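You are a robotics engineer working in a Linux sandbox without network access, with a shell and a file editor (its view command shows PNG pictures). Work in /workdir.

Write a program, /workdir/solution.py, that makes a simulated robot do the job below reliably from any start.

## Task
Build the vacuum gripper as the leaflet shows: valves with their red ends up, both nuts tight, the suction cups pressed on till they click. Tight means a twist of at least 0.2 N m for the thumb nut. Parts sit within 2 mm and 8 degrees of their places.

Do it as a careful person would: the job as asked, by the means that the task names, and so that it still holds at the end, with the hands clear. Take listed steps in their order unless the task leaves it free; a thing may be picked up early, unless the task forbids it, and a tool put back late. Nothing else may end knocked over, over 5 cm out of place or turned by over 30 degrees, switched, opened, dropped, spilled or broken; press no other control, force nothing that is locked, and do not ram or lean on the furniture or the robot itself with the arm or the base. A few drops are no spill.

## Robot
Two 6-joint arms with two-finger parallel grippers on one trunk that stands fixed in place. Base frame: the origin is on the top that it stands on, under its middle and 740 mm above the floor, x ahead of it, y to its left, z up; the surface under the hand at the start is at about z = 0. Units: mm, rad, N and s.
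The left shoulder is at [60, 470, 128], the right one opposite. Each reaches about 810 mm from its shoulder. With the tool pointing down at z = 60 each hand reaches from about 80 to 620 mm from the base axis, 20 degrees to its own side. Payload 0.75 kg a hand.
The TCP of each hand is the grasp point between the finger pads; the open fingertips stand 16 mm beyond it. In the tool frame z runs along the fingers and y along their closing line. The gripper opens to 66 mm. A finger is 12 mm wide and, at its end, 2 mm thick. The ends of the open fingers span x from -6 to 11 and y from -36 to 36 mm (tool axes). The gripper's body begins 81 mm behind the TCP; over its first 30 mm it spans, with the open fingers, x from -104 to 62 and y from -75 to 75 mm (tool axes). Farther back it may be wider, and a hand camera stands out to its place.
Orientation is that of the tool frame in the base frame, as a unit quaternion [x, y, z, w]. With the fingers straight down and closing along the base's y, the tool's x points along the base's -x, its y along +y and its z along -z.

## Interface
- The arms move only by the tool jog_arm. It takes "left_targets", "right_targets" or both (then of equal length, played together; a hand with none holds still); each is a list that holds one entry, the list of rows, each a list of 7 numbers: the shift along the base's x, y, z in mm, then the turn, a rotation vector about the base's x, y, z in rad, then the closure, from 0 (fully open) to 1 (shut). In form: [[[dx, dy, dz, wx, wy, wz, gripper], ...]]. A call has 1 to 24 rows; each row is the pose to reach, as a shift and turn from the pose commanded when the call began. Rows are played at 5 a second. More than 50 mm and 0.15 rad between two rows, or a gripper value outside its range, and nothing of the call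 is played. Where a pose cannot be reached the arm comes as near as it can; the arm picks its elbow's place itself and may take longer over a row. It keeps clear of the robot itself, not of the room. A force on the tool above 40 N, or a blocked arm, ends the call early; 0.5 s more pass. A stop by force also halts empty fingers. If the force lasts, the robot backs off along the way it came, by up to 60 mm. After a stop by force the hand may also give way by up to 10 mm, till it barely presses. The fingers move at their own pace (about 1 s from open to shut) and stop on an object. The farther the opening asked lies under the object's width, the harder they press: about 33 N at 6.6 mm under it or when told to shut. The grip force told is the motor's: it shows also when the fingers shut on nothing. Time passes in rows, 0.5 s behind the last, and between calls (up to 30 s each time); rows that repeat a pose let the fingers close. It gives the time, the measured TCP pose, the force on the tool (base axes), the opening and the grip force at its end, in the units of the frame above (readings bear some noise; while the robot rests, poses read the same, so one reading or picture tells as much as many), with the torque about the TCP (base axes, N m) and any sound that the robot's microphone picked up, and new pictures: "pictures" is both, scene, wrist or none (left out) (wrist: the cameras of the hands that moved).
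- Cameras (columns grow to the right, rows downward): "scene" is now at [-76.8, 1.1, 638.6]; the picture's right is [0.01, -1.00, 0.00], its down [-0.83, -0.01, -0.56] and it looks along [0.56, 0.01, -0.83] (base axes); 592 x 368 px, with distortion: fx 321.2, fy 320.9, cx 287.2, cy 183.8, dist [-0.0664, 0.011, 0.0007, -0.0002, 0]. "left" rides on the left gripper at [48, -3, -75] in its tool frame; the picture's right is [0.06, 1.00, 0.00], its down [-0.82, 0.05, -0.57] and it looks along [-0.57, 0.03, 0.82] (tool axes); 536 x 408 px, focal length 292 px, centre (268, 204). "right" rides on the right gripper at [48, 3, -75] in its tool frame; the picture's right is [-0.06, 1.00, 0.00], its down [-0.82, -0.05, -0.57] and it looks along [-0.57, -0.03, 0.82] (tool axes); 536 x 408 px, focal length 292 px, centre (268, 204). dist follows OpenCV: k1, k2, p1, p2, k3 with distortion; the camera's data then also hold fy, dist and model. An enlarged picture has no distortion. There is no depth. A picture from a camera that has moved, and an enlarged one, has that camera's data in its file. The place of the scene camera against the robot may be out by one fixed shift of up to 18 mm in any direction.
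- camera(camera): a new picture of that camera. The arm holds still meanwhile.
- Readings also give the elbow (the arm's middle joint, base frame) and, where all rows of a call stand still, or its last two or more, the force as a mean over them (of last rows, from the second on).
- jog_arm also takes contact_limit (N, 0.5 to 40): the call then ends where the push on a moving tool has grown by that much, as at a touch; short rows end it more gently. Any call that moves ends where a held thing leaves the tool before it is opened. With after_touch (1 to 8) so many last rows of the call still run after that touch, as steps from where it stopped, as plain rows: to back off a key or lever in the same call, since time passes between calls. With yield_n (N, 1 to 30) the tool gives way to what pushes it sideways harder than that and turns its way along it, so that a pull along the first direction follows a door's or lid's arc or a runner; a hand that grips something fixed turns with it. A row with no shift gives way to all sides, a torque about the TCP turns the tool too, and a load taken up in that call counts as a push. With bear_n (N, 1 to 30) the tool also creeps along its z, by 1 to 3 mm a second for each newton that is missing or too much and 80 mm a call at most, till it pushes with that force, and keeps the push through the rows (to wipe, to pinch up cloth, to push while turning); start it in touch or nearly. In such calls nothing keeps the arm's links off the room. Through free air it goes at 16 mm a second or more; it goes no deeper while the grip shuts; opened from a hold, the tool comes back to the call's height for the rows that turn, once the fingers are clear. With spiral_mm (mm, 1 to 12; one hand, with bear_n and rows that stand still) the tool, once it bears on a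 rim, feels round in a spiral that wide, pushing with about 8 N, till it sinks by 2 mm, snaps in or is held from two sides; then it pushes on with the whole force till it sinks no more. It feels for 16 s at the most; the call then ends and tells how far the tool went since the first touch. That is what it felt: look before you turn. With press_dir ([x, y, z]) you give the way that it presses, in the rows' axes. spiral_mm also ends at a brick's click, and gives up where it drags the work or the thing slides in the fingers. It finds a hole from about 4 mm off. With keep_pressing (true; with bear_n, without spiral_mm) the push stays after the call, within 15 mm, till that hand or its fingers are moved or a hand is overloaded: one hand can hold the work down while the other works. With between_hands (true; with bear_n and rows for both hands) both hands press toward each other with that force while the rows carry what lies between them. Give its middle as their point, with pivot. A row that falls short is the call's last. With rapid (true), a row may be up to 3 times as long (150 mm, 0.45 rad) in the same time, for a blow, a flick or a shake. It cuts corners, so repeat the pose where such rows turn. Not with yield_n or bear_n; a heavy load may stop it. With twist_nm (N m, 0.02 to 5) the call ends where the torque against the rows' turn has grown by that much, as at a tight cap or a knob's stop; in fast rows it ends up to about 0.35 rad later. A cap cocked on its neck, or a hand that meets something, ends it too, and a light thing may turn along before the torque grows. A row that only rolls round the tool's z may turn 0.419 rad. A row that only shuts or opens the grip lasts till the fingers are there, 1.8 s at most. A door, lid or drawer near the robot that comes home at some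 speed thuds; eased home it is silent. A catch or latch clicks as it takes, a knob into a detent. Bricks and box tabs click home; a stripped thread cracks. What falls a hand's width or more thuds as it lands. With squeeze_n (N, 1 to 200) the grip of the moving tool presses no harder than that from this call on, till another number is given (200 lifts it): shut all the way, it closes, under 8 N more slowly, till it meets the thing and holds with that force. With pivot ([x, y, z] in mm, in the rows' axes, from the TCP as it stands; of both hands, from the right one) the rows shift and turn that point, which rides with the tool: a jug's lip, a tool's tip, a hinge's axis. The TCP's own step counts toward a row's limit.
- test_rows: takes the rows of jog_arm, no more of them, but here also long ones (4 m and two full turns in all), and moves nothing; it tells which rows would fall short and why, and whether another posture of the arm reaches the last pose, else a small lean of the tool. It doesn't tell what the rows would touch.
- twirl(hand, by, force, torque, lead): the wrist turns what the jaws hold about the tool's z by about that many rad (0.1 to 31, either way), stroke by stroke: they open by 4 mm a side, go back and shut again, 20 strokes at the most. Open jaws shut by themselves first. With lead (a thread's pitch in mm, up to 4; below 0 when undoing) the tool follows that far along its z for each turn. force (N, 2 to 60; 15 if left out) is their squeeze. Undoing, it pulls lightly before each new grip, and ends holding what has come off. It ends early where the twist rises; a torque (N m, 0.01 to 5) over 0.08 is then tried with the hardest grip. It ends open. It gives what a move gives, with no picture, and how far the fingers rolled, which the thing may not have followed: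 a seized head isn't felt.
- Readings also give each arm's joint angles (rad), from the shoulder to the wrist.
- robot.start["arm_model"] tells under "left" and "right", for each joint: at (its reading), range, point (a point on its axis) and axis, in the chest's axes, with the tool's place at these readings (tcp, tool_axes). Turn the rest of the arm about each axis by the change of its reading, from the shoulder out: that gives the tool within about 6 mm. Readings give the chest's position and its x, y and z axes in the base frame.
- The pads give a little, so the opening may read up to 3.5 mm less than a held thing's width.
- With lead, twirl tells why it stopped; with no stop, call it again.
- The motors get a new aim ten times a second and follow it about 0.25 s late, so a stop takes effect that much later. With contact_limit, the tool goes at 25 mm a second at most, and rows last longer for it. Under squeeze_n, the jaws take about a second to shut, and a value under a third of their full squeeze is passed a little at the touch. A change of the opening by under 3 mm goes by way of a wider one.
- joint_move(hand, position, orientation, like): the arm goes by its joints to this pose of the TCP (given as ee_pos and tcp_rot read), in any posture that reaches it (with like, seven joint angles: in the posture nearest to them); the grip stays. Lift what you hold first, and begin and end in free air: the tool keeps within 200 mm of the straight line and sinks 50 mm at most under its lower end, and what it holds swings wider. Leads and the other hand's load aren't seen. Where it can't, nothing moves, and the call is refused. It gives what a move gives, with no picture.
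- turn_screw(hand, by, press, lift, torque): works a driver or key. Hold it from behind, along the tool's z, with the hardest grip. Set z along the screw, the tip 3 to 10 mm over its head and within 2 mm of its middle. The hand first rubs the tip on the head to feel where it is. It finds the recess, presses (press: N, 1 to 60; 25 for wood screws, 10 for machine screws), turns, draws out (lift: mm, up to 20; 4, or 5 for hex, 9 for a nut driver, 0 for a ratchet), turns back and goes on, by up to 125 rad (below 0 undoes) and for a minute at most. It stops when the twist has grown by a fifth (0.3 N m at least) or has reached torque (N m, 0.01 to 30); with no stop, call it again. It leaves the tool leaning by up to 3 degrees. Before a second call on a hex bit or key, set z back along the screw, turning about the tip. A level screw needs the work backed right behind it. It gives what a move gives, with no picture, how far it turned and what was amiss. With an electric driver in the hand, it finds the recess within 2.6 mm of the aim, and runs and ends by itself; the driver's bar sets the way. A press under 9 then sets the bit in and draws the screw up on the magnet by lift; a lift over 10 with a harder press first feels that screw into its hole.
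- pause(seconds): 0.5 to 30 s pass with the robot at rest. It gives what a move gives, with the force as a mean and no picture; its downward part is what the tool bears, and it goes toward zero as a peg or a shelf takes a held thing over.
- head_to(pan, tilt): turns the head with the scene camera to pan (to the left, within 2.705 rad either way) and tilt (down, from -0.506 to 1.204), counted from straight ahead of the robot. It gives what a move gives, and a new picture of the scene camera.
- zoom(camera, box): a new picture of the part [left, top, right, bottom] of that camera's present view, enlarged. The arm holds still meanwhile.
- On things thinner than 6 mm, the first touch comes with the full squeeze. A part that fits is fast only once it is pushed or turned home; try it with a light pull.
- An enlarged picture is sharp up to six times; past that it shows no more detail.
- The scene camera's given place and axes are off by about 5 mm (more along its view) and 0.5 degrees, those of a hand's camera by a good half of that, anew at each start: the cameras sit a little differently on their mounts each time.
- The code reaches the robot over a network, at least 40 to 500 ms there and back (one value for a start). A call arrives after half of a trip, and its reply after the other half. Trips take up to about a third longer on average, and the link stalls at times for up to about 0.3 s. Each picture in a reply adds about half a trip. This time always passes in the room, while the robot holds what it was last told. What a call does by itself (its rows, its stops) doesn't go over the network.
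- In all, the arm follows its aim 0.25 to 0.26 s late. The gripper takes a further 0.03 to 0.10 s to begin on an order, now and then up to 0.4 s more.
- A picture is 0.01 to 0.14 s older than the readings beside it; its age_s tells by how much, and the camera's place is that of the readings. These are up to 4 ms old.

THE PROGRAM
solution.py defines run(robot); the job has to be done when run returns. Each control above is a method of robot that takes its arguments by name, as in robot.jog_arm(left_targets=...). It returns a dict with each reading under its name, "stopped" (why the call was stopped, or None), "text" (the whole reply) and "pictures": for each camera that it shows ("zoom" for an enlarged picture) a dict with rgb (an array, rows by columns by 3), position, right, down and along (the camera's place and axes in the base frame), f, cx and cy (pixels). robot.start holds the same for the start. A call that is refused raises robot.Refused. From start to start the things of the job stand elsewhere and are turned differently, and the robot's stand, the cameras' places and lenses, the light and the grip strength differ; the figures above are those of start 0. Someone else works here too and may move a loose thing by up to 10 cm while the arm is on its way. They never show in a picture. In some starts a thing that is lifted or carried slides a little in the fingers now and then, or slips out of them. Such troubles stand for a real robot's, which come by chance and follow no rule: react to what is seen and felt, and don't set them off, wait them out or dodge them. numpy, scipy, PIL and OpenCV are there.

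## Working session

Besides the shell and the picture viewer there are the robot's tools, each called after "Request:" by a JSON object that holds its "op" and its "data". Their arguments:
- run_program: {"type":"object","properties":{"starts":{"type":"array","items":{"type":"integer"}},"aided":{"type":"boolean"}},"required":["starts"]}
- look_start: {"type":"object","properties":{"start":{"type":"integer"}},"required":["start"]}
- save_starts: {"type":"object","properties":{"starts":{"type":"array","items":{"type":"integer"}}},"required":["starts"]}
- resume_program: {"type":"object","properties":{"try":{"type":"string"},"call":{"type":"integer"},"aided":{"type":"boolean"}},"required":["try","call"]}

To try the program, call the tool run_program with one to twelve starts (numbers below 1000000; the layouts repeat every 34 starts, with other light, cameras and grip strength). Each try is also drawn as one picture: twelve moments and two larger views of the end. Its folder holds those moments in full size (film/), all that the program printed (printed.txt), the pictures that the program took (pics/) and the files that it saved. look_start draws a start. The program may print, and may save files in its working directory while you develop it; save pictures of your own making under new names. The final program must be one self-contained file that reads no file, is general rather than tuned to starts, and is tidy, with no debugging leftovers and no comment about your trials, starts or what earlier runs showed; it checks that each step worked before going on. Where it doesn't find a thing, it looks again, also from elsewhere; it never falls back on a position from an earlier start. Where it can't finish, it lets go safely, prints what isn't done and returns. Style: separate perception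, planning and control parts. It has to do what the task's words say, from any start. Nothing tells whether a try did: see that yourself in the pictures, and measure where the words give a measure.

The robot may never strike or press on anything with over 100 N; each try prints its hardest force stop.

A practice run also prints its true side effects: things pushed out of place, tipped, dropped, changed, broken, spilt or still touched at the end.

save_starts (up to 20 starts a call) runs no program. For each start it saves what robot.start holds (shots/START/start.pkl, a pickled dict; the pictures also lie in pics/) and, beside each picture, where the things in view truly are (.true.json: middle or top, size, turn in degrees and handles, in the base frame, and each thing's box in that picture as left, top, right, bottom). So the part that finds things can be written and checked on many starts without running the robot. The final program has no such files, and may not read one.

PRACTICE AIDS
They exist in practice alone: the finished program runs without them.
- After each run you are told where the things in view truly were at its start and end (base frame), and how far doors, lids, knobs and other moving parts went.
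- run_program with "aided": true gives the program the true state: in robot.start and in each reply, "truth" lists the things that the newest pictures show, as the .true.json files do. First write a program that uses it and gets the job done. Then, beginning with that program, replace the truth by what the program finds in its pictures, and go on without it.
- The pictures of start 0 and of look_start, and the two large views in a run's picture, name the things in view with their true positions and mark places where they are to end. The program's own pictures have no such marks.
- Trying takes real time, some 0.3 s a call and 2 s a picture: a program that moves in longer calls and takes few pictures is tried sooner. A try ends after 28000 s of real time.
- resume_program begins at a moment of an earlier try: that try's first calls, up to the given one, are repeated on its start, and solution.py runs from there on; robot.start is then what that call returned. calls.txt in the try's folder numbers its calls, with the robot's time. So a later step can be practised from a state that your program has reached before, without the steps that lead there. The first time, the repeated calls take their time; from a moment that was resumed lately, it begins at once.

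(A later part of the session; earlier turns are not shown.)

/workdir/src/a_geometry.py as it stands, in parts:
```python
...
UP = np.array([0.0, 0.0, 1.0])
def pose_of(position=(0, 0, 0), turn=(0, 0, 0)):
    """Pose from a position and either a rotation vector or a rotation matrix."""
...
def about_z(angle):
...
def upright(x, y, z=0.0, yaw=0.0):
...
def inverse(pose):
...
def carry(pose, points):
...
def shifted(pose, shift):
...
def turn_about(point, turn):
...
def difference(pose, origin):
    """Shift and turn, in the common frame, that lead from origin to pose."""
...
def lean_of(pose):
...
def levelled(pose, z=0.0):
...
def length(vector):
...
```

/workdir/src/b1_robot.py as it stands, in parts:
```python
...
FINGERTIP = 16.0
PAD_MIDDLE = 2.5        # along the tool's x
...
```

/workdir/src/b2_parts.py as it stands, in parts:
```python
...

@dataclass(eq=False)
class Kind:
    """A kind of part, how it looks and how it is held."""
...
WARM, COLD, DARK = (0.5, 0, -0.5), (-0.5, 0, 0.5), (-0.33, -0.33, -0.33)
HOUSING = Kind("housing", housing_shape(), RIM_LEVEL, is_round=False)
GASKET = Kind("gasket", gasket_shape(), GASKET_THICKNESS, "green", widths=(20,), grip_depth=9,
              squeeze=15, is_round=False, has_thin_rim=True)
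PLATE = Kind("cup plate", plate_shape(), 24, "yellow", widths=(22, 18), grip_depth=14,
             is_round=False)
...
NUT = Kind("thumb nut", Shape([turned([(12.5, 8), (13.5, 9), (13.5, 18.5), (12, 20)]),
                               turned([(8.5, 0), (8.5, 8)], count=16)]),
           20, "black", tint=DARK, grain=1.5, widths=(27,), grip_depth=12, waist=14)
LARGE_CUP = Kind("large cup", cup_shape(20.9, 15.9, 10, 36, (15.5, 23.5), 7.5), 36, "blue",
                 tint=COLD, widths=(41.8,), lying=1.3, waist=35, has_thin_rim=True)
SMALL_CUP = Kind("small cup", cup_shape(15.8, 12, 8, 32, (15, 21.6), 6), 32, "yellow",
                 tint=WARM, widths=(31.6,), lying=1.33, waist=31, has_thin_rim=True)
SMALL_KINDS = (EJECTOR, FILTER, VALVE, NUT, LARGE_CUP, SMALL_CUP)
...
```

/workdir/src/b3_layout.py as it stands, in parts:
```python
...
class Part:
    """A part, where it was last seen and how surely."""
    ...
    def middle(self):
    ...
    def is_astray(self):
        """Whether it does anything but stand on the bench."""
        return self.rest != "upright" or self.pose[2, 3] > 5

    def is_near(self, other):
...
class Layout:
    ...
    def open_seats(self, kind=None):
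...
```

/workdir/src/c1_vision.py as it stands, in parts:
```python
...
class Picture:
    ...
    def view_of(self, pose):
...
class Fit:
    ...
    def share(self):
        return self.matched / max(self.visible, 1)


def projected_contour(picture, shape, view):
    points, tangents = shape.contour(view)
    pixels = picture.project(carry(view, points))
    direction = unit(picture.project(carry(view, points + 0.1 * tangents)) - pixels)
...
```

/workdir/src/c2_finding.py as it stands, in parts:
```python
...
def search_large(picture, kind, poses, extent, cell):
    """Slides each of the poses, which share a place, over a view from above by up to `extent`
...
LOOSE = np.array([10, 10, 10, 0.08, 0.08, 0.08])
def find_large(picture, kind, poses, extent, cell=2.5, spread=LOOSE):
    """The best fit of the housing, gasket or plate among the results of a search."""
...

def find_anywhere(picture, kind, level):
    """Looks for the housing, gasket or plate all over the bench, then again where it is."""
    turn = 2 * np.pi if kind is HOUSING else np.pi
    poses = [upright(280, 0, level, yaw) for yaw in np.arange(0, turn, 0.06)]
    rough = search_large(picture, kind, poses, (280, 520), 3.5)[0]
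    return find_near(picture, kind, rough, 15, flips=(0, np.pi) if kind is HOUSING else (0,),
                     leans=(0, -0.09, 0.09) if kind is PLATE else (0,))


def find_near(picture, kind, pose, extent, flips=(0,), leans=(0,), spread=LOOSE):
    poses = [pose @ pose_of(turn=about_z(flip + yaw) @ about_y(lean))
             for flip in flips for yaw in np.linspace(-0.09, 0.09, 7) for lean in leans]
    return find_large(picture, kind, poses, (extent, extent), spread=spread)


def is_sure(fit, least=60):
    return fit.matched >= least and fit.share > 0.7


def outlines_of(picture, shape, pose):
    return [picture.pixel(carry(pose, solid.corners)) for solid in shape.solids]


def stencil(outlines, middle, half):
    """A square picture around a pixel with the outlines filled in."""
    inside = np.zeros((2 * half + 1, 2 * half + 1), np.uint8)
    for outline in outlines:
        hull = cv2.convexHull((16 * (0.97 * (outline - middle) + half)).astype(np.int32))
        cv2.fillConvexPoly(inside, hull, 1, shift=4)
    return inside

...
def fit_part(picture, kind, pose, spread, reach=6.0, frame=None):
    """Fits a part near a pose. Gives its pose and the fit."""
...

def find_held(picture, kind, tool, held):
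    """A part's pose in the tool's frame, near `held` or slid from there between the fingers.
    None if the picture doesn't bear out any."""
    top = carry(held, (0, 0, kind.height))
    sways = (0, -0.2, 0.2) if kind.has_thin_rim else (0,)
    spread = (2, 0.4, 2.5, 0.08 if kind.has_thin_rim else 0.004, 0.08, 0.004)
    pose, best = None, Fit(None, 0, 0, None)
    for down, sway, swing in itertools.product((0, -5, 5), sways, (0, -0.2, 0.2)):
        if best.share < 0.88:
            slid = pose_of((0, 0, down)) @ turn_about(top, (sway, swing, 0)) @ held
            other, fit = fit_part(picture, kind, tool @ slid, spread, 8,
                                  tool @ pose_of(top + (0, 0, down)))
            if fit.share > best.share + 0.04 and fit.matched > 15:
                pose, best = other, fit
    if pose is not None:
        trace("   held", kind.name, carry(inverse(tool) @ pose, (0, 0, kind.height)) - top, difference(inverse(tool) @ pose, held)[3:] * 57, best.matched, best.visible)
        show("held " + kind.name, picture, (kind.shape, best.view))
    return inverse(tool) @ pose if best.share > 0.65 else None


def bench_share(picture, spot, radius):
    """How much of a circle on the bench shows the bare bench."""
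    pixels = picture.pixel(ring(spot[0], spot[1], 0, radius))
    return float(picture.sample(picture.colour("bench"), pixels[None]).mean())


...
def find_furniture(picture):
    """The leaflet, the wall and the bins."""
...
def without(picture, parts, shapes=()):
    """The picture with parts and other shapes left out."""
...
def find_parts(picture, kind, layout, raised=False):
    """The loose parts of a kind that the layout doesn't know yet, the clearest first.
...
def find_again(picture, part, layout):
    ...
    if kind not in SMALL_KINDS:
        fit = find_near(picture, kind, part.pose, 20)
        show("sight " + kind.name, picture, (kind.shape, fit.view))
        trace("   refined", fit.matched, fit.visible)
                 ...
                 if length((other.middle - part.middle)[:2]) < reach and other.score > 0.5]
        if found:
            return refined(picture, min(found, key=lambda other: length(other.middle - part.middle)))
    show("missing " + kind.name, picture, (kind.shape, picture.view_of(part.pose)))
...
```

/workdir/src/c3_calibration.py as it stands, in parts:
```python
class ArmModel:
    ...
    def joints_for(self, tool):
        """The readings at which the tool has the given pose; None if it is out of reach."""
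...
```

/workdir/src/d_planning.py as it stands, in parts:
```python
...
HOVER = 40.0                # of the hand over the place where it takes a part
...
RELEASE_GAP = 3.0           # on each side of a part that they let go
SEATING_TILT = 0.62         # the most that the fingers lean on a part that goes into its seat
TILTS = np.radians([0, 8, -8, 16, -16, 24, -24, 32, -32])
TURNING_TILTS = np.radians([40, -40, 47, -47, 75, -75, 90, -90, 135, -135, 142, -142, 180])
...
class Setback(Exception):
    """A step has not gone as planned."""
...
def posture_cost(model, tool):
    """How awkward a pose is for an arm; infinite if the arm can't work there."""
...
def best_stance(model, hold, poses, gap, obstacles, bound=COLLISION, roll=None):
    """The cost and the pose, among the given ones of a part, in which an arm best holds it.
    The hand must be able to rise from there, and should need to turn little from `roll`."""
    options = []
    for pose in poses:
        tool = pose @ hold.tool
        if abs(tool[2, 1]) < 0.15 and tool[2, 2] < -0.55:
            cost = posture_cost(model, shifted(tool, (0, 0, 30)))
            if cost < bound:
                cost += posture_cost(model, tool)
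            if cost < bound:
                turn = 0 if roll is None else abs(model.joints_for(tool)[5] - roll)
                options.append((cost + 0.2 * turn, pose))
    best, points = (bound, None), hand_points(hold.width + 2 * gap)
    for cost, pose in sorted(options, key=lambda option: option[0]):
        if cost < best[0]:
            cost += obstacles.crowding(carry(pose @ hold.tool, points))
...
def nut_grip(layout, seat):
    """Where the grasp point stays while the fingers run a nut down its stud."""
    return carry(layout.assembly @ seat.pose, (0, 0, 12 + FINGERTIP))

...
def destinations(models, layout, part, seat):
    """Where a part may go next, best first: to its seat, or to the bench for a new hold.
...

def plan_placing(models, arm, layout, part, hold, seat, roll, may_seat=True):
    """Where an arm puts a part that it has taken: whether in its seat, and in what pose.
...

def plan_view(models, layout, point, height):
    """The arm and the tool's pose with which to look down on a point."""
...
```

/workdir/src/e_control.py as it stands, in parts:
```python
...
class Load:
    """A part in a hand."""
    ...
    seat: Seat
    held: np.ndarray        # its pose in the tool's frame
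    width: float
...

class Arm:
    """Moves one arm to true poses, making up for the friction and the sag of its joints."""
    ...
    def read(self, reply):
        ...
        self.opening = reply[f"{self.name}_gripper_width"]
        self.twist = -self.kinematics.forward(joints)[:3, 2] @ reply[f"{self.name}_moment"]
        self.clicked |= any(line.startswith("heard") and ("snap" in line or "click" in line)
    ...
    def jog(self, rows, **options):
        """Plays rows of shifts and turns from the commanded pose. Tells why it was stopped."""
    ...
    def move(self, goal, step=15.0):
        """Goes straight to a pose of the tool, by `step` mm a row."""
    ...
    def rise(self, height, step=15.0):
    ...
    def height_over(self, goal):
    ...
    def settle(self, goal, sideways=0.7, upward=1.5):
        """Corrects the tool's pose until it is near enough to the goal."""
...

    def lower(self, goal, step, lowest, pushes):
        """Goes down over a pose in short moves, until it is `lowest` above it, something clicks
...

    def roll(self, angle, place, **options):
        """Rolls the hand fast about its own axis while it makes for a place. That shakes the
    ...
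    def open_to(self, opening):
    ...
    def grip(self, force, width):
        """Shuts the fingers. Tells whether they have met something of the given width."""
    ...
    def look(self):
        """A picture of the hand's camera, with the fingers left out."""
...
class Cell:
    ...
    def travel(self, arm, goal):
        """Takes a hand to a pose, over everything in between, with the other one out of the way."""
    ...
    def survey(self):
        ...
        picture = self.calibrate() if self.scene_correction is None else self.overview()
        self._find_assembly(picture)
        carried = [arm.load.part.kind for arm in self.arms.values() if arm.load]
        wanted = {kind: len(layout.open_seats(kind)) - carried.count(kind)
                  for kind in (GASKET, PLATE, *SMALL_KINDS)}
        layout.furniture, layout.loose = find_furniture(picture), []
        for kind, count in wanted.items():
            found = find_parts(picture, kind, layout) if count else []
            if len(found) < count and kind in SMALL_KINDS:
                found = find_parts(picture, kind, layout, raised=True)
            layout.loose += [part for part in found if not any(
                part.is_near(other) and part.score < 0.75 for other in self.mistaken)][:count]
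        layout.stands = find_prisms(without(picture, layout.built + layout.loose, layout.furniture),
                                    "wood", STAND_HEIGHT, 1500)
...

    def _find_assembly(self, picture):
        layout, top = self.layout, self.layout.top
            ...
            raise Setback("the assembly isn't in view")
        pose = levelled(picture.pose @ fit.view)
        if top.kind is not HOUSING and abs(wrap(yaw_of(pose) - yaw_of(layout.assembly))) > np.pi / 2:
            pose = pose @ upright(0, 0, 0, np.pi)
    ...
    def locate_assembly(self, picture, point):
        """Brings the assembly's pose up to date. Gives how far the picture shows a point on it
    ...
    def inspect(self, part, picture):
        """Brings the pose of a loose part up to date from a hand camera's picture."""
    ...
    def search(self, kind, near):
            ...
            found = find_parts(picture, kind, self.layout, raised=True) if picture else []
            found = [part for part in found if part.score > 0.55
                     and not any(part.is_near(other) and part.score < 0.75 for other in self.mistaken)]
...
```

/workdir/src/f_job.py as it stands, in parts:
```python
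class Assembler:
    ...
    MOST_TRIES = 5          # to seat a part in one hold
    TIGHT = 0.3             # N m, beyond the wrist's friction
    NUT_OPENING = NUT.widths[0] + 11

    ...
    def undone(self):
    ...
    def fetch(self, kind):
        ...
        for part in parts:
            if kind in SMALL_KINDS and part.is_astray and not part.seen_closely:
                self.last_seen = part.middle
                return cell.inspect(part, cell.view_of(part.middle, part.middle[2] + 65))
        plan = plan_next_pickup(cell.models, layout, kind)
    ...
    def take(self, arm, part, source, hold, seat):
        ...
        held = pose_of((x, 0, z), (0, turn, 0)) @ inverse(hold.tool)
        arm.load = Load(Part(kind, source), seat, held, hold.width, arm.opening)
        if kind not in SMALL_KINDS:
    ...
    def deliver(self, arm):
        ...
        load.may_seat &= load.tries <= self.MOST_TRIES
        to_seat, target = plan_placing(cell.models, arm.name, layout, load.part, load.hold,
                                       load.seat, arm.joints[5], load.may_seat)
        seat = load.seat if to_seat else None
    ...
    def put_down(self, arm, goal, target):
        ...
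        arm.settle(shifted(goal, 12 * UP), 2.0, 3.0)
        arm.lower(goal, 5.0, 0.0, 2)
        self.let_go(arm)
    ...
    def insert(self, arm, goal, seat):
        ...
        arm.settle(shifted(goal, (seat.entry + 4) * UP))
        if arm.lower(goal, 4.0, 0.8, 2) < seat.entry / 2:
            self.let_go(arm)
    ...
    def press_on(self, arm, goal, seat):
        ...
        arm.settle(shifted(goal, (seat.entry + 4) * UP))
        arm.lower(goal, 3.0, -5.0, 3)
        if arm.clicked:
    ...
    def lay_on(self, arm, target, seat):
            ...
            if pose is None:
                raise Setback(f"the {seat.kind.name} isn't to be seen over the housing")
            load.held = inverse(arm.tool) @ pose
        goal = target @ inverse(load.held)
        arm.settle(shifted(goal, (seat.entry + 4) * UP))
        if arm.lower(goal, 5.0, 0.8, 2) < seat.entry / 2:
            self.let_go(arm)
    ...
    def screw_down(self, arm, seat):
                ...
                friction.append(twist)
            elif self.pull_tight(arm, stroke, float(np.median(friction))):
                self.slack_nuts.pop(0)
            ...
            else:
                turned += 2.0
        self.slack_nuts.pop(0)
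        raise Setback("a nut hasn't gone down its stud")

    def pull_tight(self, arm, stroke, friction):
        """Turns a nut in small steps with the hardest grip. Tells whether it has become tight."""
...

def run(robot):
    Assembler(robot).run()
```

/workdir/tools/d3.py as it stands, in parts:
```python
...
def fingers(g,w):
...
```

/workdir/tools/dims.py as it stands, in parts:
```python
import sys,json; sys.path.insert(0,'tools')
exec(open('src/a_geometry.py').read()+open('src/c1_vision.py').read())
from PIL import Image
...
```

View /workdir/v/a.png

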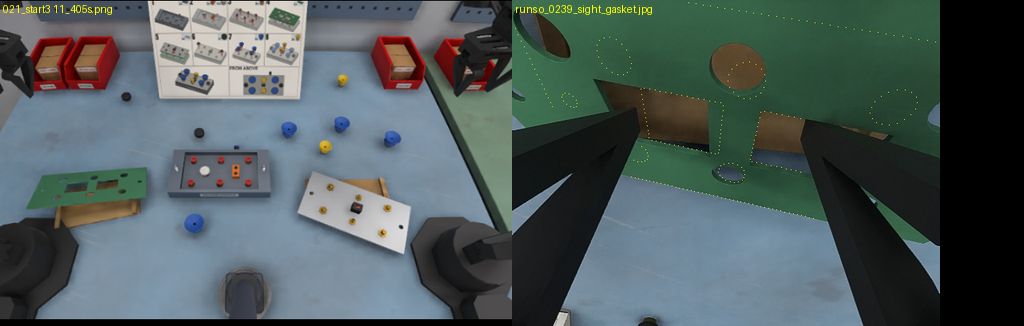

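```bash
cd /workdir && awk '{n=substr($2,2)+0} n>=225 && n<=363' runs/021_start5/log.txt | grep -v "refined\|assembly" | cut -c1-210; cat runs/021_start5/printed.txt | tail -5
```

```text
 418.5 #227    layer [-0.23 -0.59  0.84  0.06  0.37  0.35] 245 248
 425.5 #233    layer [ 0.56  0.01 -0.12 -0.02  0.07 -0.06] 239 241
 433.8 #239      lower [ 0.26 -0.12 11.94] [-1.2, -1.9, -3.2] 17.8 0
 435.2 #240      lower [0.77 0.61 8.39] [0.1, -0.1, -3.7] 17.8 0
 436.6 #241      lower [0.32 0.5  3.68] [0.9, -0.3, -4.0] 17.8 0
 437.8 #242      lower [0.46 0.49 0.27] [0.9, 0.9, 1.7] 17.8 0
 441.2 #245    in seat [-0.02  0.29  0.16  0.04  0.96  0.03] 299 307
 441.2 #245    seated True ('cup plate', [-4.4, 2.1, 0.0], 0)
 441.2 #245 FETCH thumb nut right tilt 0 27 upright [ 86. -76.  10.] seat [105.   0.]
 448.7 #247    seen [ 0.23 -0.16  0.78  0.   -0.   -0.  ] upright 1.0
 453.9 #250    gripped 25.7 [-0.36 -0.72  0.04]
 453.9 #250 DELIVER thumb nut seat [233. -97.  39.] lean 0 tool 0 1
 465.0 #253    held thumb nut [ 0.91 -0.02  1.74 -0.   -0.01  0.  ] 58 58
 473.3 #259    nut set [ 0.74 -0.22  7.12] [-1.2, -1.1, 5.7] -2.4 2.4
 481.9 #262    back [1.69 0.49 3.86] lean 0.5
 487.2 #264    forth [0.5  1.12 2.6 ] lean 0.4 turned 4.8 twist 0.03 [0.3, -2.1, 9.6] 26.2
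 492.0 #266    back [-0.99  0.27 -0.71] lean 0.7
 498.2 #268    forth [ 0.57 -0.38 -1.76] lean 0.7 turned 9.6 twist 0.00 [0.0, -0.3, -0.3] 26.2
 503.0 #270    back [ 0.73 -1.44 -2.04] lean 0.9
 508.7 #272    forth [-0.4  -1.55 -2.6 ] lean 1.2 turned 14.4 twist 0.06 [-2.3, -3.9, -0.1] 26.2
 513.6 #274    back [-1.5  -0.99 -0.96] lean 1.3
 518.8 #276    forth [-0.7  -0.8  -1.01] lean 1.2 turned 19.1 twist 0.04 [-1.0, -2.3, 0.7] 26.2
 523.6 #278    back [ 0.22 -0.1   0.58] lean 1.1
 528.8 #280    forth [-0.82  0.43 -0.2 ] lean 1.2 turned 23.9 twist 0.03 [-1.3, -1.4, 0.3] 26.2
 533.7 #282    back [-0.07  0.18  0.09] lean 1.2
 538.9 #284    forth [-0.79  1.17 -0.65] lean 1.0 turned 28.7 twist 0.05 [-0.7, 0.3, -0.2] 26.2
 543.7 #286    back [-0.27  0.82 -0.19] lean 1.0
 549.0 #288    [jog_arm] stopped in row 12 (right hand): the torque grew by the amount asked; the commanded pose is now the measured one stopped in row 12 (right hand): the torque grew by the amount asked; the 
 549.0 #288    forth [-0.71  0.4  -0.76] lean 1.1 turned 33.1 twist -0.17 [-2.0, -0.6, 0.3] 26.2
 563.7 #298    tighten [0.   0.15 0.19 0.25 0.18 0.28 0.33] 0.04 True
 566.9 #301    in seat [-0.57 -0.79 -0.11  0.05 -0.06 -0.01] 103 103
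 566.9 #301    seated True ('thumb nut', [-5.1, 1.2, 0.0], 0)
 566.9 #301 FETCH thumb nut left tilt 0 27 upright [438. 196.  10.] seat [-105.    0.]
 576.6 #304    seen [ 5.43 -0.43  0.6  -0.01  0.   -0.  ] upright 1.0
 583.4 #308    gripped 25.9 [-0.5  -0.33 -0.2 ]
 583.4 #308 DELIVER thumb nut seat [235. 114.  39.] lean 0 tool 0 1
 592.6 #311    held thumb nut [-0.03 -0.03 -0.41 -0.   -0.01 -0.  ] 58 59
 601.6 #317    nut set [-0.94  0.66  6.71] [-1.0, 3.0, 14.0] -2.4 2.4
 610.7 #320    back [-0.12 -0.15  0.91] lean 0.6
 616.1 #322    forth [ 1.01 -0.47 -0.4 ] lean 0.4 turned 4.8 twist 0.08 [-0.6, -0.1, 1.4] 26.2
 620.9 #324    back [ 0.66 -0.15 -0.8 ] lean 0.6
 626.4 #326    forth [-0.03 -0.24 -1.77] lean 0.7 turned 9.6 twist 0.06 [-0.1, -1.2, 0.1] 26.2
 631.3 #328    back [-0.79  0.17 -1.81] lean 0.9
 636.9 #330    forth [-0.36 -0.05 -2.28] lean 0.8 turned 14.4 twist 0.03 [-0.1, 0.1, 0.3] 26.2
 641.8 #332    back [-0.09  0.6  -1.64] lean 1.0
 647.2 #334    forth [-0.67 -0.01 -1.36] lean 1.0 turned 19.1 twist 0.06 [-0.5, -0.8, -1.1] 26.2
 651.9 #336    back [0.23 0.32 0.26] lean 1.2
 657.6 #338    forth [ 0.28 -0.3   0.14] lean 1.0 turned 23.9 twist -0.03 [-0.3, -0.7, -0.9] 26.2
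 662.4 #340    back [ 0.13 -0.11  0.07] lean 1.1
 667.6 #342    forth [ 0.31 -0.36  0.22] lean 1.0 turned 28.7 twist 0.04 [0.8, -0.5, 1.9] 26.2
 672.3 #344    back [-0.19 -0.55  0.58] lean 1.2
 677.8 #346    [jog_arm] stopped in row 12 (left hand): the torque grew by the amount asked; the commanded pose is now the measured one stopped in row 12 (left hand): the torque grew by the amount asked; the co
 677.8 #346    forth [ 0.87 -0.17  0.37] lean 1.0 turned 33.3 twist -0.19 [-0.3, 0.6, 1.7] 25.7
 692.8 #356    tighten [0.   0.24 0.26 0.24 0.21 0.2  0.11] 0.05 True
 696.6 #359    in seat [-0.45  0.06  0.36 -0.02 -0.02 -0.01] 102 103
 696.6 #359    seated True ('thumb nut', [-5.5, 1.3, 0.0], 0)
 696.6 #359 FETCH large cup right tilt 8 41.8 upright [ 493. -304.   18.] seat [-68. -32.]
 709.5 #363 SETBACK a large cup isn't where it was seen [('large suction cup', [416.0, -346.0, 16.0], 76)]
Setback: a large cup isn't where it was seen
The gripper is built.
```

```bash
cd /workdir
python - <<'E'
def sub(p, old, new, n=1):
    s=open(p).read(); assert s.count(old)>=1, (p, old); open(p,'w').write(s.replace(old,new) if n==0 else s.replace(old,new,n))
def between(p, a, b, new):
    s=open(p).read(); i=s.index(a); j=s.index(b,i); open(p,'w').write(s[:i]+new+s[j:])
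open('/workdir/tools/ed.py','w').write('''def sub(p, old, new, n=1):
    p='/workdir/src/'+p; s=open(p).read(); assert s.count(old)>=1, (p, old); open(p,'w').write(s.replace(old,new) if n==0 else s.replace(old,new,n))
def btw(p, a, b, new):
    p='/workdir/src/'+p; s=open(p).read(); i=s.index(a); j=s.index(b,i) if b else len(s); open(p,'w').write(s[:i]+new+s[j:])
''')
exec(open('/workdir/tools/ed.py').read())
# parts
sub('b2_parts.py','widths=(20,), grip_depth=9,','widths=(20,), grip_depth=8,')
sub('b2_parts.py','tint=COLD, widths=(41.8,), lying','tint=COLD, widths=(41.8,), grip_depth=6.5, lying')
sub('b2_parts.py','tint=WARM, widths=(31.6,), lying','tint=WARM, widths=(31.6,), grip_depth=6.5, lying')
sub('b3_layout.py','''        """Whether it does anything but stand on the bench."""
        return self.rest != "upright" or self.pose[2, 3] > 5
''','''        """Whether it does anything but stand on the bench, or a large one on its stand."""
        return lean_of(self.pose) > 0.15 or self.pose[2, 3] > (5 if self.kind in SMALL_KINDS else 22)
''')
# finding
btw('c2_finding.py','def find_anywhere(','def is_sure(','''def find_anywhere(picture, kind, level):
    """Looks for the housing, gasket or plate all over the bench, then again where it is."""
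    turn = 2 * np.pi if kind is HOUSING else np.pi
    poses = [upright(280, 0, level, yaw) for yaw in np.arange(0, turn, 0.06)]
    rough = search_large(picture, kind, poses, (280, 520), 3.5)[0]
    if kind is HOUSING:
        return find_near(picture, kind, rough, 15, flips=(0, np.pi))
    return find_leaning(picture, kind, rough, 15)


def find_near(picture, kind, pose, extent, flips=(0,), spread=LOOSE):
    poses = [pose @ upright(0, 0, 0, flip + yaw)
             for flip in flips for yaw in np.linspace(-0.09, 0.09, 7)]
    return find_large(picture, kind, poses, (extent, extent), spread=spread)


def find_leaning(picture, kind, pose, extent):
    """Looks near a pose for the gasket or the plate, which may lean on something."""
    best = find_near(picture, kind, pose, extent)
    toward_camera = picture.pose[:3, 3] - pose[:3, 3]
    for lean, bearing in itertools.product((0.1, 0.25, 0.45), np.arange(4) * np.pi / 2):
        if best.share < 0.88:
            leaning = pose @ pose_of(turn=lean * about_z(bearing)[:, 1])
            sunk = max(-carry(leaning, kind.shape.corners)[:, 2].min(), 0)
            leaning = shifted(leaning, sunk * toward_camera / toward_camera[2])
            best = max(best, find_near(picture, kind, leaning, extent), key=lambda fit: fit.merit)
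    return best


''')
sub('c1_vision.py','''        return self.matched / max(self.visible, 1)
''','''        return self.matched / max(self.visible, 1)

    @property
    def merit(self):
        return self.matched * self.share
''')
sub('c2_finding.py','''        fit = find_near(picture, kind, part.pose, 20)
''','''        fit = find_leaning(picture, kind, part.pose, 20)
''')
btw('c2_finding.py','def find_held(','def bench_share(','''def find_held(picture, kind, tool, held):
    """A part's pose in the tool's frame, near `held` or slid from there between the fingers.
    None if the picture doesn't bear out any."""
    top = carry(held, (0, 0, kind.height))
    sways = (0, -0.2, 0.2) if kind.has_thin_rim else (0,)
    spread = (2, 0.4, 2.5, 0.08 if kind.has_thin_rim else 0.004, 0.08, 0.004)
    found, to_beat = None, 0.5
    for swing, down, sway in itertools.product((0, -0.2, 0.2, -0.45, 0.45), (0, -5, 5), sways):
        slid = pose_of((0, 0, down)) @ turn_about(top, (sway, swing, 0)) @ held
        pose, fit = fit_part(picture, kind, tool @ slid, spread, 8,
                             tool @ pose_of(top + (0, 0, down)))
        if fit.share > to_beat and fit.matched > 15:
            found, to_beat = inverse(tool) @ pose, fit.share + 0.05
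            best = fit  # dev
        to_beat = max(to_beat, 0.67)
        if to_beat > 0.88:
            break
    trace("   held", kind.name, *(() if found is None else (carry(found, (0, 0, kind.height)) - top, difference(found, held)[3:] * 57, best.matched, best.visible)))
    show("held " + kind.name, picture, (kind.shape, picture.view_of(tool @ (held if found is None else found))))
    return found


''')
# planning
btw('d_planning.py','    options = []\n    for pose in poses:','    best, points = (bound','''    options = []
    slants = [abs(pose[2] @ hold.tool[:, 1]) for pose in poses]
    steepest = min(min(slants, default=0) + 0.12, STEEPEST_SLANT)
    for pose, slant in zip(poses, slants):
        tool = pose @ hold.tool
        if slant < steepest and tool[2, 2] < -0.55:
            cost = posture_cost(model, shifted(tool, (0, 0, 30))) + 5 * slant
            if cost < bound:
                cost += posture_cost(model, tool)
            if cost < bound:
                turn = 0 if roll is None else abs(model.joints_for(tool)[5] - roll)
                options.append((cost + 0.2 * turn, pose))
''')
sub('d_planning.py','TILTS = np.radians([0, 8','STEEPEST_SLANT = 0.45       # of the line along which the fingers close\nTILTS = np.radians([0, 8')
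sub('d_planning.py','(0, 0, 12 + FINGERTIP))','(0, 0, 11 + FINGERTIP))')
btw('d_planning.py','def plan_placing(','def plan_view(','''def plan_placing(models, arm, layout, load, roll):
    """Where an arm puts its load: whether in its seat, and in what pose.
    If there is no better place, the hand goes back to where it took the part."""
    obstacles, part, hold = layout.obstacles(), load.part, load.hold
    for rank, targets in enumerate(destinations(models, layout, part, load.seat)):
        if rank > 0 or load.may_seat:
            _, target = best_stance(models[arm], hold, targets(models[arm], hold), RELEASE_GAP,
                                    obstacles, roll=roll)
            if target is not None:
                return rank == 0, target
    poses = part.pose, load.taken_at @ load.held
    was, would_be = (carry(pose, part.kind.shape.corners)[:, 2].min() for pose in poses)
    return False, shifted(poses[1], (was - would_be) * UP)


''')
s=open('/workdir/src/e_control.py').read()
i=s.index('@dataclass\nclass Load:'); j=s.index('class Arm:')
load=s[i:j]; open('/workdir/src/e_control.py','w').write(s[:i]+s[j:])
load=load.replace("    held: np.ndarray  ","    taken_at: np.ndarray    # the tool's pose\n    held: np.ndarray  ")
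sub('d_planning.py','def plan_placing(',load+'def plan_placing(')
# control
sub('e_control.py','''        self.twist = -self''','''        self.push = reply[f"{self.name}_ft_force"][2]
        self.twist = -self''')
btw('e_control.py','    def lower(','    def roll(','''    def lower(self, goal, lowest, force, step=3.0):
        """Goes down over a pose in short moves, until it is `lowest` above it, something clicks,
        the fingers move or something holds it up against the force. Gives the height left."""
        self.clicked, stalls, opening = False, 0, self.opening
        height = self.height_over(goal)
        while (height > lowest and not self.clicked and abs(self.opening - opening) < 1.5
               and stalls < (1 if self.push > force else 5)):
            aim = max(height - step, lowest - 1.5)
            self.move(shifted(goal, aim * UP), step)
            stalls = stalls + 1 if self.height_over(goal) > (height + aim) / 2 else 0
            height = self.height_over(goal)
            trace("     lower", difference(self.tool, goal)[:3], self.reply[self.name + "_ft_force"], self.opening, stalls)
        return height

''')
btw('e_control.py','        self._find_assembly(picture)\n        carried','        layout.stands = find_prisms','''        layout.furniture, layout.loose = find_furniture(picture), []
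        self._take_stock(picture, (GASKET, PLATE))
        self._find_assembly(without(picture, layout.loose + layout.exposed))
        self._take_stock(picture, SMALL_KINDS)
''')
btw('e_control.py','    def _find_assembly(','        pose = levelled(picture.pose @ fit.view)\n        if top.kind','''    def _take_stock(self, picture, kinds):
        layout = self.layout
        carried = [arm.load.part.kind for arm in self.arms.values() if arm.load]
        for kind in kinds:
            count = len(layout.open_seats(kind)) - carried.count(kind)
            found = find_parts(picture, kind, layout) if count else []
            if len(found) < count and kind in SMALL_KINDS:
                found = find_parts(picture, kind, layout, raised=True)
            layout.loose += self._credible(found)[:count]

    def _credible(self, parts):
        return [part for part in parts
                if part.score > 0.75 or not any(map(part.is_near, self.mistaken))]

    def _find_assembly(self, picture):
        layout, top = self.layout, self.layout.top
        if any(length((part.pose - layout.assembly)[:2, 3]) < 90 for part in layout.loose):
            return
        fit = find_near(picture, top.kind, layout.assembly @ top.pose, 15)
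        if not is_sure(fit):
            fit = find_anywhere(picture, top.kind, top.pose[2, 3])
        if not is_sure(fit):
            raise Setback("the assembly isn't in view")
''')
btw('e_control.py','            found = [part for part in found if part.score > 0.55','            if found:\n                self.layout.loose.append','''            found = [part for part in self._credible(found) if part.score > 0.55]
''')
# job
sub('f_job.py','Load(Part(kind, source), seat, held,','Load(Part(kind, source), seat, goal, held,')
sub('f_job.py','''plan_placing(cell.models, arm.name, layout, load.part, load.hold,
                                       load.seat, arm.joints[5], load.may_seat)''','plan_placing(cell.models, arm.name, layout, load, arm.joints[5])')
sub('f_job.py','''            if kind in SMALL_KINDS and part.is_astray and not part.seen_closely:
                self.last_seen = part.middle
                return cell.inspect(part, cell.view_of(part.middle, part.middle[2] + 65))''','''            if part.is_astray and not part.seen_closely:
                self.last_seen = part.middle
                height = part.middle[2] + (65 if kind in SMALL_KINDS else 110)
                return cell.inspect(part, cell.view_of(part.middle, height))''')
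sub('f_job.py','arm.lower(goal, 5.0, 0.0, 2)','arm.lower(goal, 0.0, 5.0)')
sub('f_job.py','arm.lower(goal, 4.0, 0.8, 2)','arm.lower(goal, 0.8, 10.0, 4.0)')
sub('f_job.py','arm.lower(goal, 3.0, -5.0, 3)','arm.lower(goal, -5.0, 18.0)')
sub('f_job.py','arm.lower(goal, 5.0, 0.8, 2)','arm.lower(goal, 0.8, 7.0, 4.0)')
sub('f_job.py','''                raise Setback(f"the {seat.kind.name} isn't to be seen over the housing")
''','''                return
''')
btw('f_job.py','            elif self.pull_tight(','            else:\n                turned += 2.0','''            elif self.pull_tight(arm, seat, float(np.median(friction))):
                self.slack_nuts.pop(0)
                arm.rise(HOVER)
                return self.confirm(arm, seat)
''')
btw('f_job.py','    def pull_tight(','def run(robot)','''    def pull_tight(self, arm, seat, friction):
        """Tells whether a nut has become tight. Where the fingers slip before it has its full
        twist, they take it anew, and in the end a smaller margin will do."""
        best = 0.0
        for _ in range(3):
            best = max(best, self.pull(arm, seat, friction))
            if not 0.1 < best < self.FULL_TWIST:
                break
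        return best > self.LEAST_TWIST

    def pull(self, arm, seat, friction):
        """Turns a nut in small steps with the hardest grip. Gives the twist that it has borne."""
        stroke = self.stroke_at(arm, seat)
        start = max(stroke.first, min(arm.joints[5], stroke.last - 1.6))
        arm.settle(stroke.tool @ upright(0, 0, 0, start - stroke.first)
                   @ pose_of((-PAD_MIDDLE / 2, 0, 0)), 1.0)
        arm.grip(200, NUT.widths[0])
        twists, borne = [0.0], [0.0]
        while (max(borne) < self.FULL_TWIST and np.argmax(borne) > len(borne) - 7
               and arm.joints[5] < stroke.last):
            if arm.jog([np.r_[0, 0, 0, 0.07 * arm.command[:3, 2]]]):
                break
            twists.append(arm.twist - friction)
            borne.append(min(twists[-2:]))
            trace("      pull", arm.tool[:3, 3] - nut_grip(self.layout, seat), "%.3f" % arm.joints[5], arm.twist, arm.opening, arm.reply[arm.name + "_ft_force"])
        trace("   tighten", np.array(twists), friction)
        arm.open_to(self.NUT_OPENING)
        return max(borne)


''')
sub('f_job.py','''    TIGHT = 0.3             # N m, beyond the wrist's friction
''','''    FULL_TWIST = 0.3        # N m on a nut, beyond the wrist's friction
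    LEAST_TWIST = 0.22
''')
E
cat > exp.py <<'E'


def run(robot):
    job = Assembler(Counting(robot))
    plain = job.pull_tight
    act = job.act
    Assembler.__getstate__ = lambda s: {k: v for k, v in s.__dict__.items() if k != "act"}
    arms = {}
    def watched():
        for arm, seat in job.slack_nuts:
            arms[seat] = arm
        n = len(job.layout.filled)
        act()
        if n == 11 and len(job.layout.filled) == 12:
            seat = job.layout.filled[10]; arm = arms[seat]
            trace("RECHECK")
            job.cell.travel(arm, shifted(job.stroke_at(arm, seat).tool, HOVER * UP))
            job.cell.locate_assembly(arm.look(), nut_grip(job.layout, seat))
            job.pull(arm, seat, 0.04)
            arm.rise(HOVER)
    job.act = watched
    job.run()
    trace("END", job.undone(), "cpu", time.process_time())
E
./build.sh; sed -n 1,40p tools/plan_all.py; sed -n 1,12p tools/surv.py; free -m
```

```text
__name__='x'
exec(open('/workdir/tools/dims2.py').read())
trace=lambda *a:0; show=lambda *a:0
class Stub:
    def __init__(s,n): s.start=pickle.load(open(f'shots/{n}/start.pkl','rb'))
NAMES={'check valve':VALVE,'cup plate':PLATE,'ejector cartridge':EJECTOR,'fiber gasket':GASKET,'filter cartridge':FILTER,'large suction cup':LARGE_CUP,'thumb nut':NUT}
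def setup(n):
    cell=Cell(Stub(n)); L=cell.layout
    T=json.load(open(f'shots/{n}/pics/000_scene.true.json'))['things']
    for t in T:
        if 'housing' in t['name']: L.assembly=true_pose(t)
        else: L.loose.append(Part(NAMES[t['name']],true_pose(t)))
    L.furniture=find_furniture(Picture(cell.robot.start['pictures']['scene']))
    return cell,L
if sys.argv[1:]:
  for n in map(int,sys.argv[1:]):
    cell,L=setup(n); out=[]; t0=time.process_time()
    while L.open_seats():
        kind=L.open_seats()[0].kind
        if not any(p.kind is kind for p in L.loose): L.filled.append(L.open_seats()[0]); continue
        try: pk=plan_next_pickup(cell.models,L,kind)
        except Setback as e: out.append('FAIL '+kind.name); L.filled.append(L.open_seats()[0]); continue
        L.loose.remove(pk.part); m=cell.models[pk.arm]
        seat,target=plan_placing(cell.models,pk.arm,L,pk.part,pk.hold,pk.seat,0)
        g=L.obstacles().gaps(carry(target@pk.hold.tool,hand_points(pk.hold.width+6)))
        g0=L.obstacles().gaps(carry(pk.source@pk.hold.tool,hand_points(pk.hold.width+14))).min()
        s='%s%s%d'%(kind.name[0],pk.arm[0].upper(),round(np.degrees(pk.hold.tilt)))
        if np.sort(g)[1 if kind in (VALVE,EJECTOR,FILTER) and seat else 0]<5: s+='!%d'%np.sort(g)[1 if kind in (VALVE,EJECTOR,FILTER) and seat else 0]
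        if g0<6: s+='?%d'%g0
        if not seat: s+='>relay%s'%target[:2,3].round(); L.loose.append(Part(kind,target))
        else:
            if kind is NUT: st=plan_stroke(m,nut_grip(L,pk.seat),L.obstacles()); s+='(%.1f)'%(st.last-st.first)
            L.filled.append(pk.seat)
        out.append(s)
        if len(out)>30: break
    print(n,' '.join(out),'%.1fs'%(time.process_time()-t0))
__name__='x'
exec(open('/workdir/tools/dims2.py').read())
trunk=trunk_shape([(60,470,128),(60,-470,128)])
for s in (1,2,6,7,9,12):
    rec=pickle.load(open(f'runs/007_start{s}/rec.pkl','rb'))
    p=stitched([Picture(d) for d in rec['pics'][1:5]])
    t=time.process_time()
    for k in (GASKET,PLATE,HOUSING):
        fit=find_anywhere(p,k); p.cover(k.shape,p.pose@fit.view,3)
    fu=find_furniture(p); p.cover(trunk,np.eye(4),12)
    print(s,' | '.join(k.name[:7]+' '+' '.join((q.rest[:2] if q.rest!='upright' else '')+'%d'%(100*q.score)+('' if q.score>.6 and q.rest=='upright' else str(q.middle[:2].round())) for q in find_on_bench(p,k,fu)) for k in SMALL_KINDS), round(time.process_time()-t,1))
               total        used        free      shared  buff/cache   available
Mem:            3984         259        3795          13         107        3725
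Swap:              0           0           0
```

```bash
cd /workdir && sed -i 's/plan_placing(cell.models,pk.arm,L,pk.part,pk.hold,pk.seat,0)/plan_placing(cell.models,pk.arm,L,Load(Part(kind,pk.source),pk.seat,pk.source@pk.hold.tool,inverse(pk.hold.tool),pk.hold.width,0),0)/' tools/plan_all.py && python tools/plan_all.py 0 2 4 6 8 10
```

```text
0 eL0 fL0 vL16 vL8!1 vL24!4 vL0 vL0!2 vL0!2 gL0 cR8 tR0(4.8) tL0(4.8) lL24 lR0 lR0 3.6s
2 eR0 fL0 vL32!4 vR24!4 vL8 vL0 vL24!4 vL0!2 gL0 cR0 tL0(4.8) tR0(4.8) lR8 lR0 lR0 3.4s
4 eL0 fL0 vL24 vR0!1 vL0!1 vL0!1 vL0!1 vL0 gL0 cR0 tR24>relay[190. 150.] tL0(4.8) tR0(1.8) lR0 lR0 lR0 4.1s
6 eL0 fL16 vR24!4 vL8 vL0!1 vL0 vR0!1 vL0!1 gL0 cR0 tL24>relay[115.  25.] tL0(4.8) tR0(4.8) lL16 lR0 lR0 4.0s
8 eL0 fL8 vR24!4 vL0 vR0!2 vL0!2 vL0!2 vR0 gL0 cR0 tR24>relay[ 340. -200.] tL0(4.8) tR0(4.8) lR0 lR0 lR0 4.0s
10 eL0 fL0 vL24!4 vL0!1 vL0!1 vL0!1 vL0 vL0 gL0 cR8 tL0(4.8) tR0(4.8) lL24 lR8 lR8 3.4s
```

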